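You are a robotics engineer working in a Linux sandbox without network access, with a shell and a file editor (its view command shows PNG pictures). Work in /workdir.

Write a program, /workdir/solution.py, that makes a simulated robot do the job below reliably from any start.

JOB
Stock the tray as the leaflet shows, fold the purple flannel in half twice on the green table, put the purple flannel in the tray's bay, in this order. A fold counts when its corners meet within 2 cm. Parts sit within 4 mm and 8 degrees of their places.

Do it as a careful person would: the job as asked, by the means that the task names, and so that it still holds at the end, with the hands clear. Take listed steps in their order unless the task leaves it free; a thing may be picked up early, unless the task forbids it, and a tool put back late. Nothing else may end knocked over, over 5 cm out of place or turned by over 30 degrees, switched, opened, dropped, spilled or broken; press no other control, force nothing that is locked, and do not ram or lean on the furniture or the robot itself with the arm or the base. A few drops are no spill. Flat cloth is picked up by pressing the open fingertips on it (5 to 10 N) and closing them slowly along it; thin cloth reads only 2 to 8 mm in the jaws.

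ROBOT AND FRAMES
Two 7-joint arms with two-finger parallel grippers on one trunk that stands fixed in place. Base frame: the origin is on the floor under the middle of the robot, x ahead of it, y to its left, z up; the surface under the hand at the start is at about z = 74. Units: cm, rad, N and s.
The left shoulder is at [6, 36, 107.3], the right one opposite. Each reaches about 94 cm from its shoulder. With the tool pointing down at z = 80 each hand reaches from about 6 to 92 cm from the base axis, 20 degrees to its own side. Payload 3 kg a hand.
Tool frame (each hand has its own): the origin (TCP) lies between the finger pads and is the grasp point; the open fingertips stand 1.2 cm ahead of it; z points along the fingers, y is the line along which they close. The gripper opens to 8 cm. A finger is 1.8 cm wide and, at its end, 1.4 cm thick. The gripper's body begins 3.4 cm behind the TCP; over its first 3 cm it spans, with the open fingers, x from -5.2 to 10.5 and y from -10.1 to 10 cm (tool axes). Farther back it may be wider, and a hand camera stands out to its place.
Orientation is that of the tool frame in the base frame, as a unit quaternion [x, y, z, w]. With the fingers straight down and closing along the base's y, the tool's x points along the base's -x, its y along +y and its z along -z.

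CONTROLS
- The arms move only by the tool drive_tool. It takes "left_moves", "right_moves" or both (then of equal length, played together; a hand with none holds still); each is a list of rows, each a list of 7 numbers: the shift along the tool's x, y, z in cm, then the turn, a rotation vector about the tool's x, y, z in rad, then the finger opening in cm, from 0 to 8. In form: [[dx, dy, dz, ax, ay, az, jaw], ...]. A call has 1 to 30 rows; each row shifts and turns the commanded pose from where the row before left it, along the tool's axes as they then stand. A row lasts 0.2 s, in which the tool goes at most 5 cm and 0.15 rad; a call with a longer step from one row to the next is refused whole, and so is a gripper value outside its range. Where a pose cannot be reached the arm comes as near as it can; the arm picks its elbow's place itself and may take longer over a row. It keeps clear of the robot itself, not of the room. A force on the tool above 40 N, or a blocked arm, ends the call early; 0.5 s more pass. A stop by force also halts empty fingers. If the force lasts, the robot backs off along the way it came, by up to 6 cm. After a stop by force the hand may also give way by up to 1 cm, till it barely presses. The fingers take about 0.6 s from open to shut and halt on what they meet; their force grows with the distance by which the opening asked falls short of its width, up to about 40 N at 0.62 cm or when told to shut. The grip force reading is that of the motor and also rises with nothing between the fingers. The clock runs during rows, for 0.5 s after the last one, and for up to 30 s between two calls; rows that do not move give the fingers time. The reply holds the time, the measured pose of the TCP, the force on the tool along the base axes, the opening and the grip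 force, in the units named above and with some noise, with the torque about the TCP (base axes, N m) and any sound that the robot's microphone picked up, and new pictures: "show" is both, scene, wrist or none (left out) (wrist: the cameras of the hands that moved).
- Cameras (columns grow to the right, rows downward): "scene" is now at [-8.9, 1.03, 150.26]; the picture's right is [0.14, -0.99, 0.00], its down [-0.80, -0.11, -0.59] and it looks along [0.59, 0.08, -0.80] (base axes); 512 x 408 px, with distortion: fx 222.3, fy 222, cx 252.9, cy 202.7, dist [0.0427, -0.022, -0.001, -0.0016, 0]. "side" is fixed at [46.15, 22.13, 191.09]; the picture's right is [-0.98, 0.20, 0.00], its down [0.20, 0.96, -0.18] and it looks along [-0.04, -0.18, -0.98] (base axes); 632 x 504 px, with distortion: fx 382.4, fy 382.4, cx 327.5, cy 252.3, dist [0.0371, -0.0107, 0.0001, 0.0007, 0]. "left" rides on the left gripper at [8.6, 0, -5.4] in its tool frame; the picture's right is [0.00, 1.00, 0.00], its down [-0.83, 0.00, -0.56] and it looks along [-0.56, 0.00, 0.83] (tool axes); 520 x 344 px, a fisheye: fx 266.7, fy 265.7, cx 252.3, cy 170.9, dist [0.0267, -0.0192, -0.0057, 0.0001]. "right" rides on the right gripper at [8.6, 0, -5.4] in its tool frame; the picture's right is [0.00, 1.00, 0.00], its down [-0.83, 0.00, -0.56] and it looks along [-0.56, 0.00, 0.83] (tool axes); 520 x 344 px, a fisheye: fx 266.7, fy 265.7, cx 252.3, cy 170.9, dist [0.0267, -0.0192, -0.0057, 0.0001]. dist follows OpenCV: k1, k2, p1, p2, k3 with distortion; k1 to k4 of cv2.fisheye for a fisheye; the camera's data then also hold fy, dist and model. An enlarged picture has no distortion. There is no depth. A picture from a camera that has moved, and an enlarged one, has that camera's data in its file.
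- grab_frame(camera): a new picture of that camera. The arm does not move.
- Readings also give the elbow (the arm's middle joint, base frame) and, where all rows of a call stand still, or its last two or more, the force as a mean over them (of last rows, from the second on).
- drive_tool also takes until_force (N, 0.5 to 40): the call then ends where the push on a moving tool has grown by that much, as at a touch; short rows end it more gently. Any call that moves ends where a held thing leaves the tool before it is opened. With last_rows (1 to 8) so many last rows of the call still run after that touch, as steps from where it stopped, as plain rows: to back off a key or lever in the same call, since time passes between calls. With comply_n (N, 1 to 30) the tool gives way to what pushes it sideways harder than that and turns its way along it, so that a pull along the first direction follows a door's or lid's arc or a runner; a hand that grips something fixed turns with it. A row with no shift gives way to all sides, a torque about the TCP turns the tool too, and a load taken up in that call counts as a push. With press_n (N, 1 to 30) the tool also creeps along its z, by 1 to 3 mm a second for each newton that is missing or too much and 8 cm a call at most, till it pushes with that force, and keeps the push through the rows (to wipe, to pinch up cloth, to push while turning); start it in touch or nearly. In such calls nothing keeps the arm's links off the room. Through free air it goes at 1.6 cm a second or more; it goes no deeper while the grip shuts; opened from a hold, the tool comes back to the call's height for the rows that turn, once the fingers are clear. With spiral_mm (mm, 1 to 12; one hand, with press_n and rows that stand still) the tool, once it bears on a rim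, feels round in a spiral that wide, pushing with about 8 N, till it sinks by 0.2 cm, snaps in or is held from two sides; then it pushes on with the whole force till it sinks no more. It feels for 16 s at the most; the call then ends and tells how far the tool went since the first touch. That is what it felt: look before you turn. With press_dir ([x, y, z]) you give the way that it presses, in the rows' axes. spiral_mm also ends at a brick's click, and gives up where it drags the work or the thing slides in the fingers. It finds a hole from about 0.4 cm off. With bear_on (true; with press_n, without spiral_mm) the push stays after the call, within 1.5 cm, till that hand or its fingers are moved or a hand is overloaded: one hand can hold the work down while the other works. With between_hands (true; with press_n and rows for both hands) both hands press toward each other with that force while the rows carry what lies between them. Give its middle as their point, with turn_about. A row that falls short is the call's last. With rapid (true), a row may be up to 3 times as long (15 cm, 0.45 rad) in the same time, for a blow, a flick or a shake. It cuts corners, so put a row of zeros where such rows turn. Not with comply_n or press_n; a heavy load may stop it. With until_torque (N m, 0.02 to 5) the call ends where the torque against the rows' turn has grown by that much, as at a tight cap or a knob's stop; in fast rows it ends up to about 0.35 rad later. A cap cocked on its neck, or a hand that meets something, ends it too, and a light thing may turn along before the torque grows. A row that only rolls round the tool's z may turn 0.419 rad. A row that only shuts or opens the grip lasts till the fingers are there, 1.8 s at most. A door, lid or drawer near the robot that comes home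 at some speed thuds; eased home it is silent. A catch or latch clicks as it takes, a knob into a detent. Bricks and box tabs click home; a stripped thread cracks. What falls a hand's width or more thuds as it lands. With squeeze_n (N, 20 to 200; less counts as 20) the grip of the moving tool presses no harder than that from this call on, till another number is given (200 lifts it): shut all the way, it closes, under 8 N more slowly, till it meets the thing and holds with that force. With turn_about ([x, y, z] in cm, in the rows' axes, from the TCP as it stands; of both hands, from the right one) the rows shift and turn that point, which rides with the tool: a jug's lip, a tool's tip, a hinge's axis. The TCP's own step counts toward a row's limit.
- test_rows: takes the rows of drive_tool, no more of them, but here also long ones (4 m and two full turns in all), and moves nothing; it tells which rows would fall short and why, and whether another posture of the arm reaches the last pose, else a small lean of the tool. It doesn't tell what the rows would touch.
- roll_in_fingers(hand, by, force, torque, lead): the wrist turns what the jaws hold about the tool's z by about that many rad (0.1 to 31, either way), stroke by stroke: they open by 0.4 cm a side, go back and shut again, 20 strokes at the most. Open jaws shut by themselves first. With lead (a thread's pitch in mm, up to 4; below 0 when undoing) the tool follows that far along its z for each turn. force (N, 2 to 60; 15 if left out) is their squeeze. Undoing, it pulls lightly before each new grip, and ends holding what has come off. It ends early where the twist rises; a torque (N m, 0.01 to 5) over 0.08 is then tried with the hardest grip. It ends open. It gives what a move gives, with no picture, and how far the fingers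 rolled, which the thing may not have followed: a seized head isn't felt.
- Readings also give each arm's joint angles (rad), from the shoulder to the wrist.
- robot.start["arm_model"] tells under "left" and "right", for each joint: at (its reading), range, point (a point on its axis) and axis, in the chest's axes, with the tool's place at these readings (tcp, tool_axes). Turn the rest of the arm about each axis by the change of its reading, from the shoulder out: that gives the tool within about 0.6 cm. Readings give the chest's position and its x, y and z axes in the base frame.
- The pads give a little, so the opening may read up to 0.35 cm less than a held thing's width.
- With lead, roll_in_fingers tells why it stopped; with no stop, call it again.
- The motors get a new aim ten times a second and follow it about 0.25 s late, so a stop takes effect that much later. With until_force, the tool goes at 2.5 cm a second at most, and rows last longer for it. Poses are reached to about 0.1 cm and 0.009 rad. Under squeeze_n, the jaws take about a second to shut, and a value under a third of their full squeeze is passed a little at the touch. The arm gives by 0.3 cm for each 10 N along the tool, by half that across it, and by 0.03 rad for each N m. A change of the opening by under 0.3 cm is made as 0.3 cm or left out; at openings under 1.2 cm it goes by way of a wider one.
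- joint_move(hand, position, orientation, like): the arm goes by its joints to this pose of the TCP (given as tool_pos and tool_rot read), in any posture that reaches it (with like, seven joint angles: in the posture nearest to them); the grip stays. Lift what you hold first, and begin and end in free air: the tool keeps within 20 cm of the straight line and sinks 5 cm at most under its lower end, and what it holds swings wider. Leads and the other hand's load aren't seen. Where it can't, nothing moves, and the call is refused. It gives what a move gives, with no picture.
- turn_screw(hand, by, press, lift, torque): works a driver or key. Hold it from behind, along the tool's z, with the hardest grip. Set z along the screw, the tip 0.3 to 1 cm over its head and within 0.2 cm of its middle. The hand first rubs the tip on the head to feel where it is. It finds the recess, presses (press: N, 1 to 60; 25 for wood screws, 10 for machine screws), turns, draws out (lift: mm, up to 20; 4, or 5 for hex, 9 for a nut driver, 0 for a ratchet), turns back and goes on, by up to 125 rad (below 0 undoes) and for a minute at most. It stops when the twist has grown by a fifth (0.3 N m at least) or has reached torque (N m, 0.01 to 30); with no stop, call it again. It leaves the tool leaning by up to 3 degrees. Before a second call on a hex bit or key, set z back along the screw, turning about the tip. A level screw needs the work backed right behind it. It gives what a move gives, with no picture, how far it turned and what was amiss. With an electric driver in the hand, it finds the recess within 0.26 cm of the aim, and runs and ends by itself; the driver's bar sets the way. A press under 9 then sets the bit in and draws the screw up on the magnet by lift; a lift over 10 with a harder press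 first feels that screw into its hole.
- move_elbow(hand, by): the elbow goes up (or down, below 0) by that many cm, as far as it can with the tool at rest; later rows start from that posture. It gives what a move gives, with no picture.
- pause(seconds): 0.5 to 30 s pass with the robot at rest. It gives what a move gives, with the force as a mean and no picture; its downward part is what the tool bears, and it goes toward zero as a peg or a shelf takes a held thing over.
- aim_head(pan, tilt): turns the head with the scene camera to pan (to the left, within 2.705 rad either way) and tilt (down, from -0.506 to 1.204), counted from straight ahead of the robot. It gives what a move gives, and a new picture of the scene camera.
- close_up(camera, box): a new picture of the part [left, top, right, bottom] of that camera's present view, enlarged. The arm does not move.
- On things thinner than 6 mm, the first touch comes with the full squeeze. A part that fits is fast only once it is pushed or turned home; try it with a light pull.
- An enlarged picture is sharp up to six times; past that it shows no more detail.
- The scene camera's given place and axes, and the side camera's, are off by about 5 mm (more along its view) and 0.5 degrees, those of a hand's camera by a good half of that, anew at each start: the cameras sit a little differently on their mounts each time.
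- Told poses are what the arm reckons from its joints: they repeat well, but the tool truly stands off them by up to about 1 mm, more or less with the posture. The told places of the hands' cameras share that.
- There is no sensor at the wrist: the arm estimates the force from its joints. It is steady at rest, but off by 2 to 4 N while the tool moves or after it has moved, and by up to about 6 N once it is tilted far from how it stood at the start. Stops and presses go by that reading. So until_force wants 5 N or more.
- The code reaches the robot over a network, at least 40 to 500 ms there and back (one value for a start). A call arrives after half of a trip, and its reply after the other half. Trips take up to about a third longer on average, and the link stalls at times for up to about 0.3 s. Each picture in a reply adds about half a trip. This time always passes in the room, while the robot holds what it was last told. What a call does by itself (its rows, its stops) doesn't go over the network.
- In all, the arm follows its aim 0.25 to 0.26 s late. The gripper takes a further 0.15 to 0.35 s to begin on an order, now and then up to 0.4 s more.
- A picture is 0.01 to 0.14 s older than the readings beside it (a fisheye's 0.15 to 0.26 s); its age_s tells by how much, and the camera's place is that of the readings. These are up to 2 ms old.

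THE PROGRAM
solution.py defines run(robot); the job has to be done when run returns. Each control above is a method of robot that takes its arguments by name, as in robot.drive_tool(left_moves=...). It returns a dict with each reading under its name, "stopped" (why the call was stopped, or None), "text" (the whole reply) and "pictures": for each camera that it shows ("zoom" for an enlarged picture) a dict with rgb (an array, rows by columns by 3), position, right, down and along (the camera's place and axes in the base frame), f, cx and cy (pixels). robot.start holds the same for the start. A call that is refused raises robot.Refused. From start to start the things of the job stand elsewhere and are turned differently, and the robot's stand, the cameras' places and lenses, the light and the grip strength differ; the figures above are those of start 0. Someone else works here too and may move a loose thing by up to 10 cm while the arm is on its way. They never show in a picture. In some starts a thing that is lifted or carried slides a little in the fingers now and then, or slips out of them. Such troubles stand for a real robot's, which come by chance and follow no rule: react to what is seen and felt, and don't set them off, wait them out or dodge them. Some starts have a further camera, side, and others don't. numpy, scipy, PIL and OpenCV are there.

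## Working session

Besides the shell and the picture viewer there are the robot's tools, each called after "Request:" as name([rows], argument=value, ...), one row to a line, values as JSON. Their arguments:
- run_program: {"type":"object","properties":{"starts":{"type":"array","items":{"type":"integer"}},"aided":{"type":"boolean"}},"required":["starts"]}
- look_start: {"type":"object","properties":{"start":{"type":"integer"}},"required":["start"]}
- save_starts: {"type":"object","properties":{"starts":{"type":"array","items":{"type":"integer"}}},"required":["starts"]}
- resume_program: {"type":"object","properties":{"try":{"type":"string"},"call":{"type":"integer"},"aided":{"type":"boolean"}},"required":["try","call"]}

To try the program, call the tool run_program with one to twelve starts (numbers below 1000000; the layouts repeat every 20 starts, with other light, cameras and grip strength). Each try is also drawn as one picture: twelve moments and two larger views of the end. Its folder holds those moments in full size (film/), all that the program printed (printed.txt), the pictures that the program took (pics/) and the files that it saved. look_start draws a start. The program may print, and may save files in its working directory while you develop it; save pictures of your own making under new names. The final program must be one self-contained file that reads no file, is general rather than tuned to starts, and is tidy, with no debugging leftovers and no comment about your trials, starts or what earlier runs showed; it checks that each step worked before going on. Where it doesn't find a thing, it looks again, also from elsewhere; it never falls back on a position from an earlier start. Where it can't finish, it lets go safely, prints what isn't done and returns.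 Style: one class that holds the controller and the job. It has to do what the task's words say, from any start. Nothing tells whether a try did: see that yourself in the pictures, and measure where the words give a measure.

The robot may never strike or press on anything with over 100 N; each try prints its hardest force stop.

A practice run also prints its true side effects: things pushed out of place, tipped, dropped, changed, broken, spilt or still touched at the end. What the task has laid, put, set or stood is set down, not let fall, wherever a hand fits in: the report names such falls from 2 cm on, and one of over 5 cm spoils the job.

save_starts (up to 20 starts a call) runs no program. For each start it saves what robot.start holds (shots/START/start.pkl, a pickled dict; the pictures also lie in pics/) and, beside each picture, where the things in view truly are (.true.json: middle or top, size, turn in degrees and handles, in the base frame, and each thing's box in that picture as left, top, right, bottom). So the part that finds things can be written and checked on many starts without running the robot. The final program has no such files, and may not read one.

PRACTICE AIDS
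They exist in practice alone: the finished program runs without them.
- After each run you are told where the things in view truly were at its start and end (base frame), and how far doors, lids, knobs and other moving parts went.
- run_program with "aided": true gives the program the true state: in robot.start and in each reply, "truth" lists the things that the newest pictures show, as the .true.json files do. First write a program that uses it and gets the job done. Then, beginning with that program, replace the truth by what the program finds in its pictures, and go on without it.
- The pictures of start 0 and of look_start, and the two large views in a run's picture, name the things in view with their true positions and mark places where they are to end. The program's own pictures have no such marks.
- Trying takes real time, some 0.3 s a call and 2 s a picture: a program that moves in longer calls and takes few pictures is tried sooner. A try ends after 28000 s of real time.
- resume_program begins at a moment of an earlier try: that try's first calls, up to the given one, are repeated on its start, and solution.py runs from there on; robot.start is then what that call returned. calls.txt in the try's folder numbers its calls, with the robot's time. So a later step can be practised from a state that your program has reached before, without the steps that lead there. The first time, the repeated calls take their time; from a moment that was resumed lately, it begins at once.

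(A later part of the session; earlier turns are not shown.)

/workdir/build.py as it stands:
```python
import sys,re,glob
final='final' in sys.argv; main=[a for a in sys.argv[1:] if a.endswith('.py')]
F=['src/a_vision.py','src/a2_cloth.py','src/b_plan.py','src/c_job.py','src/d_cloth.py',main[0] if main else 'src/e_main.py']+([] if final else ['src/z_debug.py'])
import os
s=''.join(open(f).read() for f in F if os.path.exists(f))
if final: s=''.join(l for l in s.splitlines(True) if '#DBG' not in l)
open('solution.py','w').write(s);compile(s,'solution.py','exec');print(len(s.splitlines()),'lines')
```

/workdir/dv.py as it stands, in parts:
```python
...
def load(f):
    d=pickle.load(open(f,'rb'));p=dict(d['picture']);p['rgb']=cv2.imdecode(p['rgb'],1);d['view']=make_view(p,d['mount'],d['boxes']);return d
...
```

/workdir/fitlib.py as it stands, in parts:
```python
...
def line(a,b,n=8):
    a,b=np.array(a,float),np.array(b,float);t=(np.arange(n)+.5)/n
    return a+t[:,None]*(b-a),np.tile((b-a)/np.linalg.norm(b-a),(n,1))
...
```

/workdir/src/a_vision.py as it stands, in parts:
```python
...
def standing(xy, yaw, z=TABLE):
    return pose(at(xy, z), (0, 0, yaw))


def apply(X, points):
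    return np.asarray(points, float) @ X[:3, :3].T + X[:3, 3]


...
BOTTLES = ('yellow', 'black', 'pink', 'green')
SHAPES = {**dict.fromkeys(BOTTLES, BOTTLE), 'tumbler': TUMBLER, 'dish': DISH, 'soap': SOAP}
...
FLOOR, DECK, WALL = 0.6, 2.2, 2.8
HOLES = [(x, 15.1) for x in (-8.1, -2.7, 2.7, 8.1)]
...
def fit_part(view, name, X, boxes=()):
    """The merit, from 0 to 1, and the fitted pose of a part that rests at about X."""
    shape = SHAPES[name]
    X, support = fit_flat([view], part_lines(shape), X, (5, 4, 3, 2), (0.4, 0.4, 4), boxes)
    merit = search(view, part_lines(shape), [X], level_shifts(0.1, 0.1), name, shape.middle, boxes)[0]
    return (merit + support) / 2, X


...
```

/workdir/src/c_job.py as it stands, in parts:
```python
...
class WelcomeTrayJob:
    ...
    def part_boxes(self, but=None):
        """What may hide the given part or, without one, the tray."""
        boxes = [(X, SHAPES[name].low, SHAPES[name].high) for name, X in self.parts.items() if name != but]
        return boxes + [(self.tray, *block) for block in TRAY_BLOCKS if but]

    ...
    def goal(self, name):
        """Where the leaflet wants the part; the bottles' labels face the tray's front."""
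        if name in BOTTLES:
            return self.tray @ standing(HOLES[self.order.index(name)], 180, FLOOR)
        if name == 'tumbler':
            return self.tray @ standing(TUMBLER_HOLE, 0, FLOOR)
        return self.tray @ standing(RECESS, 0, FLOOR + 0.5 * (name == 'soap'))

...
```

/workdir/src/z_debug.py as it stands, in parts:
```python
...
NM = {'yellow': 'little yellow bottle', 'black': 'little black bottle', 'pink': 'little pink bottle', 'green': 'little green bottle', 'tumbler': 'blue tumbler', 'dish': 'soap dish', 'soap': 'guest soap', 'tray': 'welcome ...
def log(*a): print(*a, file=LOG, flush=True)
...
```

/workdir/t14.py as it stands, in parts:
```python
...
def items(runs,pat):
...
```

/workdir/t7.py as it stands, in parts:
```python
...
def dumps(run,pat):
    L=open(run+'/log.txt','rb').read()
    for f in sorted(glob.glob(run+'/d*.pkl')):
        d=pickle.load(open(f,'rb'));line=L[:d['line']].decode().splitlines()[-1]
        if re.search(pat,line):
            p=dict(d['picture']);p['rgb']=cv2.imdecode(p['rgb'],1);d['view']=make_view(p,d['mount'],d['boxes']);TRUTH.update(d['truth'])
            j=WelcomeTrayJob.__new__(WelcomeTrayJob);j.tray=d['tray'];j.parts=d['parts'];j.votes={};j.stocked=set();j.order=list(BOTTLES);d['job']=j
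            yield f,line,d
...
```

```bash
cd /workdir; cat t27.py; cat gg.py; cat ga.py; cat ge2.py; cat t7.py; ls runs | tail -50 | tr '\n' ' '
```

```text
from t7 import *
for k in (75,80,76):
    L=[(f,l,d) for f,l,d in dumps(f'runs/030_start{k}','sight dish 0.9')]
    f,l,d=L[-1];j=d['job'];j.leaflet=d['boxes'][-1][0]@inv(FACE)
    print(k,'tray',j.tray[:3,3],heading(j.tray[:,0]),{n:apply(inv(j.tray),X[:3,3]).round(1).tolist() for n,X in j.parts.items()})
    ob=j.obstacles('dish')
    for g in GRASPS['dish']:
        if g.final:
            end=j.release_pose('dish',0)@g.pose
            boxes=hand_boxes(end,g.width+1)
            near=np.vstack([ob+b*end[:3,2] for b in (0,2.5,5,7.5)])
            print('  yaw %.0f'%yaw_and_lean(inv(j.tray)@end)[0],end[:3,3],'reach %.1f'%reach_margin('left',end),np.array([box_distance(b,near).min() for b in boxes]), j.strain('left',end,g.width+1,ob,0.1))
# fold 1 error budget
import sys,re,glob,pickle,numpy as np
np.set_printoptions(precision=1,suppress=True,linewidth=200,sign=' ')
for run in sys.argv[1:]:
    L=open(run+'/log.txt').read().splitlines()
    for i,l in enumerate(L):
        m=re.match(r"    end \[(.*?)\] \{'left': array\((\[.*?\])\), 'right': array\((\[.*?\])\)",l)
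        if not m: continue
        end=np.array(m[1].split(),float);tl,tr=np.array(eval(m[2])),np.array(eval(m[3]))
        own=lambda s:np.array(eval(re.search(r'own (\[\[.*\]\])',s)[1]))
        C=own(L[i-1]);E=own([x for x in L[i:] if x.startswith('  see')][0]);sv=[x.split()[2]=='None' for x in L[i-4:i] if x.startswith('    servo')]
        ly=own([x for x in L[:i] if x.startswith('  lying')][-1])
        bl,br=[np.linalg.norm(ly[:,:2]-t,axis=1).argmin() for t in (tl,tr)];top=sorted(set(range(4))-{bl,br},key=lambda k:-C[k,1])
        ac=(tl-tr)/np.linalg.norm(tl-tr);R=np.array([[ac[1],-ac[0]],ac])
        f=lambda v:R@v[:2]
        print(run[-2:],'tipErr',f(tl-C[bl,:2]),f(tr-C[br,:2]),'z',C[[bl,br],2]-74,'None' if sv[0] else '-','None' if sv[1] else '-','moved',f(E[bl]-C[bl]),f(E[br]-C[br]),'hover',*[f(C[k,:2]-t) for k,t in zip(top,(tl,tr))],'final-tip',*[f(E[k,:2]-t) for k,t in zip(top,(tl,tr))],E[top,2]-74)
# per-stage corner offsets: python3 ga.py runs...
import sys,re,numpy as np
np.set_printoptions(precision=1,suppress=True,linewidth=200)
for run in sys.argv[1:]:
    L=open(run+'/log.txt').read().splitlines();idx=None
    print('==',run[-11:])
    for i,l in enumerate(L):
        m=re.match(r'  see open \S+ own (\[\[.*\]\]) GAP (\S+)',l)
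        if not m: continue
        C=np.array(eval(m[1]));st=[x for x in L[i+1:i+4] if x.startswith('state')];st=st[0][6] if st else '?'
        if st=='1':
            o=np.argsort(C[:,1]);R=sorted(o[:2],key=lambda k:C[k,2]);Lf=sorted(o[2:],key=lambda k:C[k,2]);idx=[Lf[0],Lf[1],R[1],R[0]]
            D=C[idx];print(' f1 gap',m[2],'L top-bot',D[1]-D[0],'R top-bot',D[2]-D[3],'z',D[:,2]-74,'len %.1f'%np.linalg.norm(D[0]-D[3]))
        elif idx:
            D=C[idx];print(' f2 gap',m[2],'at',D[0],'rel',*(D[1:]-D[0]))
import sys,re
# compact cloth history
for r in sys.argv[1:]:
    out=[]
    for l in open(r+'/log.txt'):
        s=l.strip()
        if s.startswith('state'): m=s.split();out.append('| s%s a%s'%(m[1],m[5]))
        elif s.startswith('drag'): out.append('d'+'L'*('LIFT' in s)+'S'*('SKIM' in s))
        elif s.startswith('bring') and not s.endswith(' 0.0'): out.append('b')
        elif s.startswith('LAY FLAT'): out.append('LAY'+s[9])
        elif s.startswith('SPOIL'): out.append('SPOIL')
        elif s.startswith('ABANDON'): out.append('ABANDON')
        elif s.startswith('end ['): out.append('FOLD')
        elif s.startswith('STOP'): out.append('STOP')
        elif s.startswith('slide') and out: out.append('slide')
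        elif s.startswith('pinch'):
            m=s.split();n=2 if len(m)>6 else 1
            out.append('p%s(%s)'%(m[1],','.join(m[2:2+n])))
        elif s.startswith('changed') and float(s.split()[1])>.13: out.append('CHG')
        elif s.startswith('see') and 'GAP' in s: out.append('G'+s.split('GAP ')[1])
        elif s.startswith('END'): out.append(s)
    i=next((i for i,o in enumerate(out) if o.startswith('|')),0)
    print(r[5:],' '.join(out[i:]))
import sys,glob,pickle,re,os
os.makedirs('/tmp/w',exist_ok=True);S=open('solution.py').read();os.chdir('/tmp/w');exec(S);os.chdir('/workdir')
def log(*a): print(*a)
def dump(*a,**k): pass
def dumps(run,pat):
    L=open(run+'/log.txt','rb').read()
    for f in sorted(glob.glob(run+'/d*.pkl')):
        d=pickle.load(open(f,'rb'));line=L[:d['line']].decode().splitlines()[-1]
        if re.search(pat,line):
            p=dict(d['picture']);p['rgb']=cv2.imdecode(p['rgb'],1);d['view']=make_view(p,d['mount'],d['boxes']);TRUTH.update(d['truth'])
            j=WelcomeTrayJob.__new__(WelcomeTrayJob);j.tray=d['tray'];j.parts=d['parts'];j.votes={};j.stocked=set();j.order=list(BOTTLES);d['job']=j
            yield f,line,d
if __name__=='__main__':
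  for k in (29,31,32):
    n=0
    for f,line,d in dumps(f'runs/021_start{k}','sight (dish|soap) 0.[678]|tray 0.[0-6]'):
        j=d['job'];n+=1
        if n>7:break
        print(f[-8:],line[:60],'->',end='')
        if d['name']=='tray':
            j.sight_tray(d['view'],[(d['tool']['left'],(-3,-2,-1),(3,2,2.4))] if 'soap' not in j.parts else [])
        else:
            if apart(j.parts[d['name']],j.goal(d['name']))[0]<2: j.parts[d['name']]=j.goal(d['name'])
            j.sight(d['name'],d['view'])
024_start43 024_start44 024_start45 024_start46 024_start47 024_start48 024_start49 025_start50 025_start51 025_start52 025_start53 025_start54 025_start55 025_start56 025_start57 025_start58 025_start59 025_start60 025_start61 026_start62 026_start63 026_start64 026_start65 026_start66 026_start67 026_start68 026_start69 026_start70 026_start71 026_start72 026_start73 027_start70 028_start65 029_start65 030_start74 030_start75 030_start76 030_start77 030_start78 030_start79 030_start80 030_start81 030_start82 030_start83 030_start84 030_start85 031_start77 032_start83 033_start77 034_start83 
```

```bash
cd /workdir; python3 gg.py runs/030_start7[5-9] runs/030_start8? 2>&1 | cut -c1-260; echo; python3 gg.py runs/026_start* 2>&1 | cut -c1-260
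```

```text
75 tipErr [-0.  -0.2] [-0.1  0. ] z [ 0.3  0.3] None - moved [-0.4 -0.1] [-0.1  0.1] hover [ 4.1 -1.2] [ 3.9  2.8] final-tip [ 0.5  0.5] [ 1.2  2.4] [ 1.9  0.8]
76 tipErr [-0.5 -0.1] [-0.5 -0.4] z [ 1.   0.8] None - moved [-1.1  0. ] [-0.2 -0.1] hover [ 4.2 -0.9] [ 4.   3.1] final-tip [-0.2  0.7] [ 0.   1.4] [ 1.   1.3]
76 tipErr [ 0.2  0. ] [-0.9 -0.5] z [ 0.7  1.6] None - moved [-0.9 -0.1] [ 0.2 -0.1] hover [ 4.3 -0.6] [ 2.8  3.2] final-tip [-0.3  1.4] [-0.8  1.9] [ 1.1  0.4]
77 tipErr [-0.2 -0.2] [-0.7 -0.2] z [ 0.3  0.3] None - moved [-0.1 -0.1] [-0.6  0.2] hover [ 4.8 -0.7] [ 4.3  2.8] final-tip [ 0.5  0.1] [ 0.5  1.2] [ 2.1  0.8]
77 tipErr [ 0.2  0.1] [-0.8 -0.3] z [ 0.3  0.3] None - moved [-0.7  0.1] [-0.5 -0. ] hover [ 4.2 -0.9] [ 4.4  3.1] final-tip [ 0.6  0.5] [ 0.6  1.8] [ 0.8  2.3]
78 tipErr [-0.2 -0.4] [-0.5 -0.2] z [ 0.7  0.3] None - moved [-1.  0.] [-0.4  0.1] hover [ 4.5 -0.9] [ 4.4  2.7] final-tip [ 0.3  0.9] [ 0.2  1.7] [ 0.6  2.1]
79 tipErr [-0.6 -0.2] [-0.7  0.2] z [ 1.3  0.6] None - moved [-1.1  0. ] [ 0.  0.] hover [ 4.2 -0.6] [ 4.1  2.6] final-tip [-0.   1.4] [ 0.5  1.5] [ 0.9  2.2]
79 tipErr [-1.4 -0.3] [-0.8  0. ] z [ 1.4  0.8] None - moved [-0.2  0. ] [-0.1  0. ] hover [ 4.6 -0.1] [ 4.5  2. ] final-tip [ 0.   0.4] [-0.2  0.2] [ 2.1  0.9]
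80 tipErr [ 0.6  0. ] [-0.2 -0.2] z [ 0.3  0.3] None - moved [-1.  -0.3] [-1.3 -0.2] hover [ 4.1 -0.3] [ 4.1  2.5] final-tip [ 0.2  0.3] [-0.1  1.2] [ 1.  1.]
81 tipErr [-0.2 -0.2] [-0.6  0.2] z [ 0.3  0.6] None - moved [-0.2 -0.1] [-0.2  0.1] hover [ 4.6 -0.6] [ 4.2  2.6] final-tip [-0.1 -0. ] [-0.3  0.9] [ 1.8  0.3]
81 tipErr [-0.7 -0.3] [-0.5 -0. ] z [ 1.2  0.9] None - moved [-1.1 -0.1] [-0.1 -0.1] hover [ 4.2 -0.5] [ 4.1  2.5] final-tip [-0.3  0.7] [ 0.7  1. ] [ 1.6  0.9]
82 tipErr [-0.3 -0.1] [-0.5 -0.4] z [ 0.3  0.3] - - moved [-0.1  0. ] [-0.5  0. ] hover [ 4.6 -1. ] [ 4.3  3. ] final-tip [ 0.5 -0.1] [ 0.3  1.5] [ 2.3  0.8]
82 tipErr [-0.   0.1] [-1.  -0.9] z [ 0.3  1.6] None - moved [-0.6 -0. ] [-0.3 -0.1] hover [ 4.2 -0.7] [ 3.5  3.4] final-tip [ 0.5  0.6] [ 0.2  1.9] [ 0.6  1.4]
83 tipErr [-0.8 -0.1] [-0.5  0.2] z [ 1.3  0.7] None - moved [-1.2 -0.2] [-0.  -0.1] hover [ 4.2 -0.7] [ 4.4  2.3] final-tip [ 0.2  0.7] [-0.5  0.8] [ 0.8  0.3]
84 tipErr [-0.2 -0. ] [-0.6  0.1] z [ 0.3  0.3] - - moved [-1.5  0.1] [-0.1  0.2] hover [ 5.2 -1.1] [ 4.2  2.6] final-tip [-0.4  0.9] [-0.5  1.8] [ 0.3  0.6]
84 tipErr [-0.1 -0. ] [-0.6 -0.1] z [ 0.3  0.3] None - moved [-0.6 -0. ] [ 0.  -0.1] hover [ 4.3 -0.7] [ 4.5  2.7] final-tip [ 0.4  0.9] [-0.2  1.6] [ 0.6  1.5]
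85 tipErr [ 0.2  0.1] [-0.7  0.6] z [ 0.3  0.3] None - moved [-0.8 -0.5] [-0.3  0.1] hover [ 4.2 -0.7] [ 4.7  2.1] final-tip [-0.8  0.4] [-0.  1.] [ 1.2  1.9]

62 tipErr [-0.2 -0.2] [-0.8 -0.4] z [ 0.3  0.3] None - moved [-0.2  0. ] [-0.4  0.1] hover [ 4.6 -1.2] [ 4.3  2.7] final-tip [ 0.5 -0.3] [ 0.6  1.3] [ 2.3  0.8]
63 tipErr [-0.2 -0.1] [-0.7  0.4] z [ 0.3  0.3] None - moved [-0.2 -0.2] [ 0.  0.] hover [ 4.2 -1. ] [ 4.7  2.1] final-tip [-0.   0.2] [ 1.3  0.6] [ 0.9  0.8]
64 tipErr [-0.4 -0.2] [-0.3  0.2] z [ 0.3  0.3] None - moved [-0.2 -0.1] [-0.2  0.1] hover [ 4.6 -0.8] [ 4.5  2.3] final-tip [ 0.4  0.1] [-0.   0.3] [ 2.2  1.3]
65 tipErr [-0.3  0. ] [-0.3 -0. ] z [ 0.3  0.3] - - moved [-0.3 -0.1] [ 0.  0.] hover [ 4.1 -1.1] [ 4.1  2.9] final-tip [ 0.3  0.1] [-0.4  0.8] [ 0.8  0.7]
66 tipErr [-0.3 -0.1] [-0.7  0.2] z [ 0.3  0.3] None - moved [-0.2 -0.2] [ 0.  0.] hover [ 4.5 -1. ] [ 4.3  2.2] final-tip [ 0.1 -0.2] [ 0.1  0.4] [ 2.1  0.6]
67 tipErr [-0.1 -0.2] [-0.7  0.5] z [ 0.4  0.3] None - moved [-0.8  0.2] [-0.5  0.5] hover [ 4.3 -0.6] [ 4.5  2. ] final-tip [-0.2  1.4] [-0.4  1.3] [ 0.3  0.8]
68 tipErr [-0.2 -0. ] [-0.3  0.1] z [ 0.3  0.4] None - moved [-0.4 -0.1] [ 0.2 -0.1] hover [ 4.2 -1.2] [ 4.2  2.6] final-tip [ 0.1 -0.1] [-0.4  0.8] [ 0.8  0.6]
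70 tipErr [-3.6 -0.1] [-3.   0.2] z [ 0.3  0.3] None - moved [ 0.2 -0.2] [-0.4  0.1] hover [ 4.7 -0.7] [ 5.1  2.5] final-tip [ 0.9 -0.1] [ 0.4  0.9] [ 2.4  3.1]
71 tipErr [-0.3 -0.1] [-0.4  0.1] z [ 0.3  0.3] - - moved [-0.1  0. ] [-0.6  0.1] hover [ 4.5 -1.1] [ 4.6  2.3] final-tip [ 1.1 -0.5] [ 0.5  0.5] [ 2.   0.8]
72 tipErr [-0.2 -0.1] [-0.5  0.2] z [ 1.1  0.3] None - moved [-0.8  0.1] [ 0.2  0.2] hover [ 4.3 -0.8] [ 4.3  2.3] final-tip [ 0.1  0.9] [ 0.9  1.2] [ 0.6  1.7]
73 tipErr [-1.  -0.2] [-0.7 -0.6] z [ 1.2  0.9] None - moved [-0.5 -0.1] [-0.7 -0.2] hover [ 4.1 -1.1] [ 4.3  2.4] final-tip [ 0.2 -0. ] [-0.3  0.7] [ 1.6  1.2]
```

```bash
cd /workdir; for d in src_bak2 src_bak3; do echo == $d; grep -n "laying = " -A4 $d/d_cloth.py; grep -n "hang = \|near, y =" $d/d_cloth.py; done; cat m_lay.py | head -60; ls runs/026_start70 | head; ls runs/026_start70/*.py
```

```text
== src_bak2
166:        laying = [(np.array([near + x, y, TABLE + z]), 0, SPAN, 0)
167-                  for x, z in ((-1.5, 28.5), (2.5, 25), (13.5, 15), (19, 10), (22, 7.3), (24.5, 5), (27.5, 3.5))
168-                  if x < 15 or self.strain('left', within_reach('left', (near + x, y + SPAN / 2, TABLE + z), -90),
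169-                                           0, obstacles, 1) < np.inf]
170-        arc = [(np.array([near + 15.25 + 12.25 * np.cos(t), y, TABLE + 3.3 + 10 * np.sin(t)]), 0, SPAN,
--
271:        laying = [within_reach('left', apply(bay, (x, 0, z)), heading(-bay[:2, 1]))
272-                  for x, z in ((7, 18), (7, 13.5), (3, 10), (-2.5, 4.5), (-2.8, 3.5))]
273-        if self.move('left', lifted + laying[:1], step=2, rest=4) and self.move('left', laying[1:], step=1.5, rest=2):
274-            self.fold_yaw = heading(bay[:2, 0])
275-        self.flannel = self.tool('left')[:2, 3] + 3 * bay[:2, 0]
154:        near, y = max(self.front + 5, 37), self.tray_side() - 5 - SIDE / 2
160:        hang = np.array([near - 1.5, y, TABLE + 32])
== src_bak3
183:        laying = [(np.array([near + x, y, TABLE + z]), 0, SPAN, 0)
184-                  for x, z in ((-1.5, 28.5), (2.5, 25), (13.5, 15), (19, 10), (22, 7.3), (24.5, 5), (27.5, 3.5))
185-                  if x < 15 or self.strain('left', within_reach('left', (near + x, y + SPAN / 2, TABLE + z), -90),
186-                                           0, obstacles, 1) < np.inf]
187-        arc = [(np.array([near + x, y, TABLE + z]), 0, SPAN, turn) for x, z, turn in
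--
287:        laying = [within_reach('left', apply(bay, (x, 0, z)), heading(-bay[:2, 1]))
288-                  for x, z in ((7, 18), (7, 13.5), (3, 10), (-2.5, 4.5), (-2.8, 3.5))]
289-        if self.move('left', lifted + laying[:1], step=2, rest=4) and self.move('left', laying[1:], step=1.5, rest=2):
290-            self.fold_yaw = heading(bay[:2, 0])
291-        self.flannel = self.tool('left')[:2, 3] + 3 * bay[:2, 0]
171:        near, y = max(self.front + 5, 37), self.tray_side() - 5 - SIDE / 2
177:        hang = np.array([near - 1.5, y, TABLE + 32])

    def truth(self, tag):
        self.look('scene'); C = np.array(TRUTH['purple flannel']['own_corners']) - (0, 0, TABLE)
        log(tag, *C[np.argsort(C[:, 2])[:2]].round(1), 'c', TRUTH['purple flannel']['centre'])

    def do(self):
        restore(self)
        near, y = max(self.front + 5, 37), self.tray_side() - 5 - SIDE / 2; log('near', near)
        P = lambda *L: [(np.array([near + x, y, TABLE + z]), 0, SPAN, 0) for x, z in L]
        self.truth('hang')
        for name, path in (('old', ((-1.5, 28.5), (0.5, 26.7), (2.5, 25), (13.5, 15), (24.5, 5))),
                           ('new', ((-5, 28.5), (-3, 27), (1.5, 26), (4, 24), (13.5, 15), (24.5, 5)))):
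            for k, p in enumerate(path):
                self.carry_edge(P(p), step=1.8, rest=1); self.truth('%s %s' % (name, p))
                if k == 0: self.look('side') if 'side' in self.robot.start['pictures'] else None
            self.carry_edge(P((13.5, 16), (4, 26), (0, 32), (-5, 32)), step=2, rest=8); self.truth('hang')


def run(robot):
    WelcomeTrayJob(robot).do()
calls.txt
d001.pkl
d002.pkl
d003.pkl
d004.pkl
d005.pkl
d006.pkl
d007.pkl
d008.pkl
d009.pkl
runs/026_start70/solution.py
```

```bash
cd /workdir; python3 ga.py runs/030_start7[5-9] runs/030_start8? | cut -c1-150
```

```text
== 030_start75
 f1 gap 2.64 L top-bot [0.9 0.4 1.6] R top-bot [1.3 2.3 0.5] z [0.3 1.9 0.8 0.3] len 29.7
 f2 gap 0.94 at [ 38.7 -11.8  74.3] rel [0.8 0.5 0.6] [0.4 0.6 2.4] [ 0.7 -0.1  2.5]
 f2 gap 1.58 at [51.  12.5 74.9] rel [0.4 0.7 0.1] [-0.9  1.3  1.1] [-0.5  0.6  1.8]
== 030_start76
 f1 gap 1.14 L top-bot [0.4 0.6 0.4] R top-bot [-0.3  1.1  0.5] z [0.6 1.  1.3 0.8] len 29.4
 f2 gap 0.81 at [36.3  2.1 74.4] rel [0.4 0.7 0.3] [0.  0.6 1.1] [0.3 0.2 1.9]
 f1 gap 2.41 L top-bot [0.9 1.4 0.6] R top-bot [ 1.8 -1.6  1.1] z [0.5 1.1 1.5 0.4] len 27.6
 f2 gap 2.64 at [37.8  5.6 74.4] rel [1.  1.4 0.7] [2.3 1.3 1.6] [0.4 0.9 1.9]
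 f2 gap 1.80 at [43.5 27.6 75. ] rel [0.4 1.4 0.9] [1.  0.9 2.1] [-0.7  0.3  1.5]
== 030_start77
 f1 gap 0.85 L top-bot [0.4 0.  1.8] R top-bot [0.3 0.8 0.5] z [0.3 2.1 0.8 0.3] len 29.5
 f2 gap 1.12 at [38.7 -3.5 74.3] rel [0.1 0.1 0.6] [0.5 0.4 2.4] [ 0.3 -0.7  2.5]
 f1 gap 1.58 L top-bot [1.5 0.5 0.5] R top-bot [0.4 1.5 1.9] z [0.3 0.8 2.3 0.4] len 29.6
 f2 gap 1.48 at [39.  -0.6 74.3] rel [1.3 0.7 0.5] [0.5 0.7 0.8] [ 0.2 -0.1  2.8]
 f2 gap 4.03 at [52.2 19.3 75.3] rel [ 2.   3.5 -0.4] [1.4 3.7 0.1] [0.9 3.5 2.4]
== 030_start78
 f1 gap 1.40 L top-bot [1.1 0.5 0.1] R top-bot [0.1 1.4 1.8] z [0.5 0.6 2.1 0.3] len 29.7
== 030_start79
 f1 gap 1.71 L top-bot [0.5 1.1 0.2] R top-bot [-0.2  1.7  1.6] z [0.7 0.9 2.2 0.6] len 29.3
 f1 gap 1.20 L top-bot [-1.2  0.1  1.2] R top-bot [-0.9  0.2  0.1] z [0.9 2.1 0.9 0.8] len 29.1
 f2 gap 1.64 at [39.6 -3.4 74.3] rel [-1.3  0.2  0.6] [-1.   1.3  1.8] [-0.4 -0.2  1.7]
 f2 gap 2.66 at [55.6 22.  74.9] rel [-1.3  1.2  0.9] [-1.5  2.2  2.3] [-1.   0.6  2.7]
 f2 gap 2.50 at [55.7 21.9 74.9] rel [-1.3  1.1  0.7] [-1.5  2.   2.2] [-1.   0.5  2.5]
== 030_start80
 f1 gap 1.93 L top-bot [1.8 0.7 0.7] R top-bot [0.9 1.2 0.7] z [0.3 1.  1.  0.3] len 28.1
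== 030_start81
 f1 gap 1.28 L top-bot [-0.1 -0.2  1.5] R top-bot [ 0.8 -1.   0.1] z [0.3 1.8 0.4 0.3] len 28.6
 f1 gap 1.14 L top-bot [0.  0.5 0.5] R top-bot [0.3 1.1 0.1] z [1.1 1.6 0.9 0.8] len 29.3
 f2 gap 1.49 at [48.5  1.8 74.3] rel [0.  0.5 0.4] [0.5 1.4 2. ] [0.  0.2 2. ]
 f2 gap 1.73 at [64.5 27.5 74.9] rel [-1.3  0.   0.2] [-1.4  0.9  1.2] [-1.7 -0.3  1.4]
== 030_start82
 f1 gap 1.12 L top-bot [ 0.4 -0.2  2. ] R top-bot [0.2 1.1 0.5] z [0.3 2.3 0.8 0.3] len 29.8
 f2 gap 1.10 at [38.4  1.5 74.3] rel [0.  0.  0.7] [0.4 0.3 2.4] [ 0.3 -0.8  2.5]
 f1 gap 1.30 L top-bot [1.1 0.7 0.3] R top-bot [ 0.5 -1.2  0.2] z [0.3 0.6 1.6 1.4] len 27.9
 f2 gap 1.39 at [39.3  4.  74.3] rel [0.9 0.7 0.2] [0.  0.1 1.7] [-0.4  0.2  1.2]
 f2 gap 1.66 at [53.5 27.4 74.9] rel [0.5 1.  0.1] [-0.6  0.3  1.4] [-1.   0.3  0.8]
== 030_start83
 f1 gap 1.49 L top-bot [0.6 0.8 0.1] R top-bot [ 1.  -1.1  0.5] z [0.7 0.8 0.8 0.3] len 28.2
 f2 gap 1.53 at [36.4  8.2 74.5] rel [0.5 0.8 0.2] [1.3 0.8 1.6] [0.3 1.1 1.8]
 f2 gap 1.58 at [49.8 32.9 74.9] rel [0.  0.5 0.5] [0.1 0.  1.7] [-1.4  0.5  1.5]
== 030_start84
 f1 gap 1.97 L top-bot [0.9 0.8 0. ] R top-bot [-1.   1.7  0.3] z [0.3 0.3 0.6 0.3] len 29.6
 f1 gap 1.75 L top-bot [0.9 0.9 0.3] R top-bot [-0.7  1.6  1.2] z [0.3 0.6 1.5 0.3] len 29.6
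 f2 gap 1.96 at [36.7 10.4 74.3] rel [0.8 1.  0. ] [1.2 1.2 1.5] [1.9 0.5 2.3]
 f2 gap 1.25 at [48.4 32.8 74.9] rel [0.5 0.8 0. ] [0.6 1.1 1.5] [0.7 0.8 2.8]
== 030_start85
 f1 gap 1.55 L top-bot [0.2 0.9 0.9] R top-bot [-0.4  1.5  1.6] z [0.3 1.2 1.9 0.3] len 29.0
 f2 gap 1.73 at [36.2 -3.2 74.3] rel [0.1 0.9 0.6] [-0.3  0.3  1.1] [ 0.4 -0.8  2.9]
```

```bash
cd /workdir; python3 ge2.py runs/030_start* | sed 's/p1(0\.[0-9]*)/p/g; s/p1(0\.[0-9]*,0\.[0-9]*)/PP/g' | cut -c1-900; grep -n "soap" runs/030_start76/log.txt | tail -12 | cut -c1-150; grep -n "def fit_part" -A22 src/a_vision.py
```

```text
030_start74 | s0 a322 p d | s0 a517 p d | s0 a553 p d | s0 a578 p dLS STOP | s0 a238 p dLS | s0 a288 p d | s0 a295 p d | s0 a294 p dLS | s0 a421 p d | s0 a445 p d | s0 a461 p dLS | s0 a291 p dLS | s0 a290 p d | s0 a296 p d | s0 a304 p | s0 a302 p dLS | s0 a449 p d | s0 a458 p d | s0 a472 p dLS | s0 a414 p dLS | s0 a506 p d | s0 a589 p d | s0 a617 p d | s0 a614 p dLS | s0 a365 p dLS | s0 a376 p d | s0 a373 p d | s0 a383 p dLS | s0 a417 p | s0 a421 p d | s0 a433 p d | s0 a468 p | s0 a467 p | s0 a467 p d | s0 a457 p d | s0 a490 p | s0 a489 p dLS | s0 a658 b p d | s0 a662 PP LAYF | s0 a685 PP FOLD END False 7 t 1516.3
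030_start75 | s0 a334 p d | s0 a564 p d | s0 a732 PP LAYF | s0 a706 PP FOLD G2.64 | s1 a463 p2(0.82) FOLD G0.94 | s2 a239 p4(1.25) G1.58 | s2 a222 END True 5 t 673.4
030_start76 | s0 a324 p d | s0 a566 p d | s0 a865 PP LAYF | s0 a907 PP FOLD G1.14 | s1 a465 p2(0.84) FOLD G0.81 | s2 a239 SPOIL p dLS | s0 a350 p d | s0 a357 p d | s0 a426 p d | s0 a420 p d | s0 a413 p dLS | s0 a491 p d | s0 a493 p d | s0 a504 p | s0 a505 p dLS STOP | s0 a506 p d | s0 a517 p d | s0 a518 p dLS | s0 a449 p dLS | s0 a450 p d | s0 a742 p d | s0 a741 b p d | s0 a737 p d | s0 a741 p d | s0 a744 b p d | s0 a742 p d | s0 a899 b p d | s0 a900 PP LAYF | s0 a902 PP FOLD G2.41 | s1 a479 p2(0.87) FOLD G2.64 | s2 a242 p4(1.36) G1.80 | s2 a237 slide END True 6 t 2326.7
030_start77 | s0 a334 p d | s0 a408 p d | s0 a746 PP LAYF | s0 a746 PP FOLD G0.85 | s1 a465 p2(1.12) FOLD G1.12 | s2 a238 SPOIL p dLS | s0 a362 p d | s0 a359 p d | s0 a362 p dLS | s0 a320 | s0 a320 p d | s0 a324 p d | s0 a316 p | s0 a317 p dLS | s0 a367 p d | s0 a357 p d | s0 a366 p dLS | s0 a365 p dLS | s0 a394 p d | s0 a624 p d | s0 a787 b p d | s0 a799 PP LAYF | s0 a905 PP FOLD G1.58 | s1 a471 p2(0.85) FOLD G1.48 | s2 a246 p4(1.32) G4.03 | s2 a221 END True 7 t 1091.4
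030_start78 | s0 a336 p d | s0 a590 p d | s0 a622 p d | s0 a875 b p d | s0 a880 PP FOLD G1.40 | s1 a465 SPOIL p dLS | s0 a352 p | s0 a352 p d | s0 a351 p d | s0 a415 p d | s0 a417 p d | s0 a416 p | s0 a413 p | s0 a412 p d | s0 a379 p d | s0 a390 p | s0 a386 p dLS | s0 a336 p d | s0 a481 p d | s0 a547 p d | s0 a543 p d | s0 a558 p dLS | s0 a526 p dL | s0 a451 p d | s0 a478 p d | s0 a485 p dLS | s0 a414 p dLS | s0 a352 p d | s0 a349 p d | s0 a362 p dLS | s0 a340 p dLS | s0 a387 p d | s0 a393 p d | s0 a390 p dLS | s0 a379 p dLS | s0 a301 p d | s0 a306 p d | s0 a382 p d | s0 a407 p d | s0 a443 p dLS slide END False 7 t 1745.8
030_start79 | s0 a328 p d | s0 a502 p d | s0 a834 PP LAYF | s0 a885 PP FOLD G1.71 | s1 a455 SPOIL p dLS | s0 a410 p dLS | s0 a379 p d | s0 a385 p d | s0 a386 p dLS | s0 a288 p dLS | s0 a318 p d | s0 a318 p d | s0 a693 b p d | s0 a705 | s0 a702 | s0 a703 p d | s0 a710 b p d | s0 a712 | s0 a714 | s0 a713 p d | s0 a845 b p d | s0 a867 PP FOLD G1.20 | s1 a467 p2(0.99) FOLD G1.64 | s2 a238 p4(1.26) G2.66 | s2 a236 slide G2.50 | s2 a235 END True 7 t 1225.4
030_start80 | s0 a341 p d | s0 a706 b p d | s0 a821 PP LAYF | s0 a876 PP LAYT | s0 a880 PP FOLD G1.93 | s1 a465 SPOIL p dLS | s0 a341 p | s0 a345 p d | s0 a343 p d | s0 a350 p dLS | s0 a403 p d | s0 a419 p d | s0 a437 p | s0 a439 p dLS | s0 a339 p d | s0 a363 p d | s0 a394 p dLS | s0 a381 p dLS | s0 a425 p d | s0 a431 p d | s0 a439 p dLS | s0 a293 p dLS STOP | s0 a191 p d | s0 a352 p d | s0 a457 p d | s0 a533 p d | s0 a587 p d | s0 a578 p d | s0 a696 b p d | s0 a706 PP ABANDON | s0 a717 p d | s0 a833 b p d | s0 a835 p d | s0 a842 b p d | s0 a824 PP ABANDON | s0 a647 p d | s0 a838 b p d | s0 a833 p d | s0 a831 b p d | s0 a859 END False 5 t 1534.4
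030_start81 | s0 a329 p d | s0 a699 p d | s0 a703 PP LAYF | s0 a686 PP FOLD G1.28 | s1 a450 SPOIL p dLS | s0 a352 p dLS | s0 a460 p d | s0 a483 p d | s0 a657 b p d | s0 a601 p d | s0 a806 b p d | s0 a857 PP LAYF | s0 a873 PP FOLD G1.14 | s1 a446 p2(0.73) FOLD G1.49 | s2 a235 p4(1.41) G1.73 | s2 a239 END True 7 t 800.2
030_start82 | s0 a344 p d | s0 a541 p d | s0 a741 PP LAYF | s0 a720 PP FOLD G1.12 | s1 a462 p2(1.09) FOLD G1.10 | s2 a236 SPOIL p | s0 a233 p | s0 a233 p d | s0 a229 p d | s0 a231 p dLS | s0 a349 p d | s0 a347 p d | s0 a353 p dLS | s0 a349 p dLS | s0 a474 p d | s0 a479 p d | s0 a534 p d | s0 a884 PP LAYF | s0 a906 PP FOLD G1.30 | s1 a469 p2(0.84) FOLD G1.39 | s2 a240 p4(1.24) G1.66 | s2 a230 END True 7 t 1017.9
030_start83 | s0 a293 p d | s0 a577 p d | s0 a804 b p d | s0 a809 PP LAYF | s0 a876 PP FOLD G1.49 | s1 a451 p2(0.87) FOLD G1.53 | s2 a230 p4(1.47) G1.58 | s2 a239 END True 7 t 588.0
030_start84 | s0 a332 p d | s0 a564 p d | s0 a856 PP FOLD G1.97 | s1 a465 SPOIL p dLS | s0 a378 p dLS | s0 a330 p d | s0 a320 p | s0 a324 p | s0 a326 p | s0 a330 p d | s0 a333 p d | s0 a344 p dLS | s0 a409 p d | s0 a412 p d | s0 a421 p | s0 a426 p | s0 a426 p d | s0 a433 p d | s0 a632 p d | s0 a735 b p d | s0 a852 PP LAYF | s0 a895 PP FOLD G1.75 | s1 a467 p2(0.81) FOLD G1.96 | s2 a236 p4(1.27) G1.25 | s2 a232 END True 7 t 978.7
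030_start85 | s0 a330 p d | s0 a635 b p d | s0 a704 p d | s0 a864 b p d | s0 a872 PP ABANDON | s0 a767 b p d | s0 a820 PP LAYF | s0 a869 PP FOLD G1.55 | s1 a444 p2(1.07) FOLD G1.73 | s2 a231 SPOIL p dLS | s0 a391 p d | s0 a404 p d | s0 a409 p | s0 a404 p dLS | s0 a322 p d | s0 a315 p d | s0 a345 p dLS | s0 a400 p d | s0 a402 p | s0 a401 p dLS | s0 a464 p d | s0 a512 p d | s0 a518 p d | s0 a525 p | s0 a529 p dL | s0 a337 p d | s0 a373 p d | s0 a360 p | s0 a362 p dLS | s0 a397 p d | s0 a407 p d | s0 a396 p | s0 a400 p | s0 a400 p d | s0 a405 p d | s0 a408 p | s0 a410 p | s0 a409 p d | s0 a588 p d | s0 a697 b p d END False 7 t 1620.8
735:soap t 2045.1
737:  sight soap 0.99 E[ 0.02 -0.05  0.  ] y-0 t0/0
739:  sight soap 0.89 E[-0.05  0.06  0.3 ] y0 t0/0
760:  sight soap 0.90 E[ 0.31 -0.09  0.3 ] y0 t0/0
762:  sight soap 0.91 E[-0.09  0.07  0.3 ] y0 t0/0
789:soap t 2161.7
791:  sight soap 0.93 E[ 0.36 -0.05  0.3 ] y-0 t0/0
793:  sight soap 0.90 E[-0.03 -0.18  0.  ] y5 t0/0
817:  sight soap 0.98 E[-0.1  -0.05  0.  ] y0 t0/0
824:  sight soap 0.96 E[0.07 0.02 0.  ] y-0 t0/0
827:  sight soap 0.98 E[ 0.03 -0.1   0.  ] y-1 t0/0
860:FINAL soap [0.1  0.18 0.  ] yaw 182.0 tilt 0
477:def fit_part(view, name, X, boxes=()):
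478-    """The merit, from 0 to 1, and the fitted pose of a part that rests at about X."""
479-    shape = SHAPES[name]
480-    X, support = fit_flat([view], part_lines(shape), X, (5, 4, 3, 2), (0.4, 0.4, 4), boxes)
481-    merit = search(view, part_lines(shape), [X], level_shifts(0.1, 0.1), name, shape.middle, boxes)[0]
482-    return (merit + support) / 2, X
483-
484-
485-def match_part(view, name, xy, z, fallen=False, boxes=()):
486-    """Like fit_part for a part that rests near xy, turned in any way."""
487-    shape = SHAPES[name]
488-    lines = part_lines(shape)
489-    X = search(view, lines, resting_poses(shape, xy, z, fallen), level_shifts(2.1, 0.3), name, shape.middle, boxes)[1]
490-    ends = [X]
491-    if fallen and shape.round:
492-        ends.append(X @ pose(shape.middle, (180, 0, 0)) @ pose(-shape.middle))
493-    starts = [search(view, lines, [X], level_shifts(0.6, 0.1), name, shape.middle, boxes)[1] for X in ends]
494-    return max((fit_part(view, name, X, boxes) for X in starts), key=lambda match: match[0])
495-
496-
497-def match_leaning(view, name, resting, z, boxes=()):
498-    """Like match_part for a part that has one end on the level z and the other propped up."""
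499-    shape = SHAPES[name]
```

```bash
cd /workdir; cat > gh.py <<'E'
# where the lying corners land relative to the plan
import sys,re,glob,pickle,numpy as np
np.set_printoptions(precision=1,suppress=True,linewidth=200,sign=' ')
for run in sys.argv[1:]:
    L=open(run+'/log.txt','rb').read();out=[]
    for f in sorted(glob.glob(run+'/d*.pkl')):
        d=pickle.load(open(f,'rb'));line=L[:d['line']].decode().splitlines()[-1]
        if line.startswith('  lying'):
            C=np.array(d['truth']['purple flannel']['own_corners']);c=d['centre'];k=np.linalg.norm(C-np.r_[c,74],axis=1).argmin()
            out.append('%s'%(C[k]-np.r_[c,74]))
    print(run[-11:],*out)
E
python3 gh.py runs/026_start* runs/030_start*; grep -n "sight\|check\|tray\|slide" runs/030_start76/log.txt | sed -n '/^5[0-9][0-9]/,$p' | head -30 | cut -c1-120
```

```text
026_start62 [-0.8 -1.9  0.3] [ 0.7 -1.7  0.3]
026_start63 [ 1.8 -0.9  0.3] [ 2.4 -0.5  0.3]
026_start64 [ 5.  -2.1  0.3] [ 0.5 -1.5  0.3] [ 0.8 -1.3  0.3]
026_start65 [ 0.6 -0.8  0.3] [ 1.  -0.4  0.3]
026_start66 [ 0.4 -1.2  0.3] [ 1.2 -1.   0.3]
026_start67 [ 1.9  1.7  0.4] [ 0.5  2.   0.3]
026_start68 [ 1.4 -0.3  0.3] [ 1.7  0.   0.3]
026_start69
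026_start70 [ 6.2 -1.7  0.3] [ 4.1 -1.4  0.3]
026_start71 [-0.9 -2.1  0.3] [ 0.9 -1.9  0.3]
026_start72 [ 1.   0.6  1.1] [ 0.2  1.1  0.3]
026_start73 [ 0.6 -1.4  1.2] [ 1.  -0.7  0.9]
030_start74 [-1.2 -2.4  0.3] [ 0.9 -2.1  0.5]
030_start75 [ 2.3 -0.3  0.3] [ 1.8 -0.2  0.3]
030_start76 [ 0.8 -1.   1. ] [ 1.3 -0.4  0.8] [ 2.4  2.1  0.7] [ 0.9  3.   1.6]
030_start77 [-0.6 -2.2  0.3] [ 0.8 -2.   0.3] [ 0.7  0.9  0.3] [ 0.2  1.3  0.3]
030_start78 [-1.8  1.2  0.7] [-2.2  1.4  0.3]
030_start79 [ 2.2 -0.8  1.3] [ 1.9 -0.1  0.6] [ 0.5 -2.   1.4] [ 0.9 -1.1  0.8]
030_start80 [ 0.7 -0.2  0.3] [ 0.5  1.6  0.4] [ 0.6 -1.4  0.3] [ 1.1  0.2  0.3]
030_start81 [-0.6 -2.7  0.3] [ 1.6 -2.5  0.6] [ 0.6 -1.4  1.2] [ 0.9 -0.8  0.9]
030_start82 [-0.8 -2.2  0.3] [ 0.9 -2.   0.3] [ 0.6  0.5  0.3] [ 0.8  1.4  1.6]
030_start83 [ 1.  -0.1  1.3] [ 0.7  0.4  0.7]
030_start84 [ 1.4  1.6  0.3] [ 0.6  1.8  0.3] [ 0.8  1.9  0.3] [-0.2  2.3  0.3]
030_start85 [ 0.4 -1.7  0.3] [ 1.2 -1.3  0.3]
578:  tray 0.98 E[ 0.13 -0.01  0.  ] y-0 t0/0
586:  tray 0.87 E[0.17 0.05 0.  ] y-0 t0/0
587:  sight yellow 0.81 E[ 0.05 -0.01  0.  ] y-1 t0/0
588:  check [-0.03 -0.12  0.  ] turn 0.0 doubt 0
589:  sight tumbler 0.95 E[ 0.1  -0.03  0.  ] y0 t0/0
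590:  check [-0.   -0.06  0.  ] turn 0.0 doubt 0
591:  sight pink 0.88 E[ 0.05 -0.03  0.  ] y30 t0/0
592:  check [-0.03  0.07  0.  ] turn 0.0 doubt 0
593:  sight green 0.89 E[ 0.1  -0.06  0.  ] y18 t0/0
594:  check [ 0.02 -0.01  0.  ] turn 0.0 doubt 0
595:  sight black 0.91 E[ 0.06 -0.03  1.87] y-170 t10/0
596:  check [-0.39 -0.72  1.93] turn 0.0 doubt 0
597:  sight soap 0.97 E[ 0.01 -0.14  0.42] y1 t16/0
598:  check [-0.05 -0.56  0.47] turn 0.0 doubt 0
599:  sight dish 0.80 E[ 0.11 -0.    0.  ] y-0 t0/0
600:  check [ 0.01 -0.09  0.  ] turn -0.0 doubt 0
601:  tray 0.90 E[0.15 0.07 0.  ] y-0 t0/0
602:  sight soap 0.91 E[0.01 0.03 0.42] y-1 t16/0
603:  check [-0.04 -0.41  0.47] turn -1.7 doubt 0
604:  sight black 0.66 E[-0.2  -0.11  0.  ] y-1 t0/0
605:  check [ 0.19 -0.01  0.  ] turn 0.0 doubt 0
608:  sight soap 0.99 E[-0.05 -0.06  0.  ] y0 t0/0
610:  sight soap 0.88 E[-0.4   0.27  1.55] y1 t108/0
613:  sight tumbler 0.96 E[ 0.05 -0.08  0.  ] y0 t0/0
615:  sight tumbler 0.96 E[ 0.07 -0.06  0.  ] y0 t0/0
621:  sight tumbler 0.60 E[ 4.6  -4.59 -3.5 ] y0 t90/19
622:  check [  2.56 -19.99   2.7 ] turn 0.0 doubt 0
624:  sight soap 0.86 E[ 0.01 -0.14  0.  ] y1 t0/0
626:  sight soap 0.99 E[-0.01 -0.04  0.  ] y-0 t0/0
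628:  sight soap 0.78 E[-0.01 -0.33  0.  ] y9 t0/0
```

```bash
cd /workdir; python3 build.py >/dev/null; cat > t29.py <<'E'
from t7 import *
import itertools
res={}
for run in sorted(glob.glob('runs/030_start*'))+sorted(glob.glob('runs/026_start*')):
    for f,line,d in dumps(run,'sight (soap|black|pink|yellow|green|dish|tumbler)'):
        j=d['job'];n=d['name'];t=d['truth'][NM[n]];c=np.array(t['centre']);l=apply(inv(j.tray),c)
        if abs(l[0])>11 or not 3<l[1]<18: continue
        if n in BOTTLES:
            G=j.tray@standing(min(HOLES,key=lambda h:norm(h-l[:2])),180,FLOOR)
        else: G=j.goal(n)
        off=c-apply(G,SHAPES[n].middle)
        if norm(off)>2.5: continue
        m,X=fit_part(d['view'],n,G,j.part_boxes(n))
        good=norm(off)<0.6 and t['tilt']<5
        res.setdefault((n if n not in BOTTLES else 'bottle',good),[]).append((m,norm(X[:3,3]-G[:3,3])))
        if not good: print(f[5:],n,off,t['tilt'],'%.2f %.2f'%(m,norm(X[:3,3]-G[:3,3])))
for k,v in res.items():
    v=np.array(v);print(k,len(v),np.percentile(v[:,0],(0,5,25,50)),np.percentile(v[:,1],(50,95,100)))
E
timeout 550 python3 t29.py
```

```text
030_start76/d236.pkl soap [-0.31 -2.09  0.  ] 0 0.44 0.39
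030_start76/d237.pkl soap [-0.31 -2.09  0.  ] 0 0.41 0.47
030_start76/d238.pkl soap [-0.31 -2.09  0.  ] 0 0.44 0.39
030_start76/d239.pkl soap [-0.31 -2.09  0.  ] 0 0.42 0.50
030_start76/d240.pkl soap [-0.31 -2.09  0.  ] 0 0.43 0.50
030_start76/d241.pkl soap [-0.31 -2.09  0.  ] 0 0.41 0.44
030_start76/d242.pkl black [-1.29 -1.46  0.  ] 0 0.38 0.12
030_start76/d243.pkl black [-1.29 -1.46  0.  ] 0 0.33 0.10
030_start76/d244.pkl black [-1.29 -1.46  0.  ] 0 0.35 0.08
030_start76/d251.pkl soap [-0.31 -2.09  0.  ] 0 0.46 0.33
030_start76/d252.pkl soap [-0.31 -2.09  0.  ] 0 0.44 0.31
030_start76/d253.pkl black [-1.29 -1.46  0.  ] 0 0.24 0.29
030_start76/d254.pkl black [-1.29 -1.46  0.  ] 0 0.39 0.16
('bottle', True) 341 [0.66 0.74 0.79 0.82] [0.08 0.15 0.37]
('tumbler', True) 72 [0.81 0.85 0.91 0.93] [0.07 0.13 0.15]
('dish', True) 64 [0.74 0.76 0.79 0.8 ] [0.07 0.13 0.15]
('soap', True) 85 [0.72 0.76 0.92 0.96] [0.12 0.34 0.4 ]
('soap', np.False_) 8 [0.41 0.41 0.42 0.43] [0.42 0.5  0.5 ]
('bottle', np.False_) 5 [0.24 0.26 0.33 0.35] [0.12 0.27 0.29]
```

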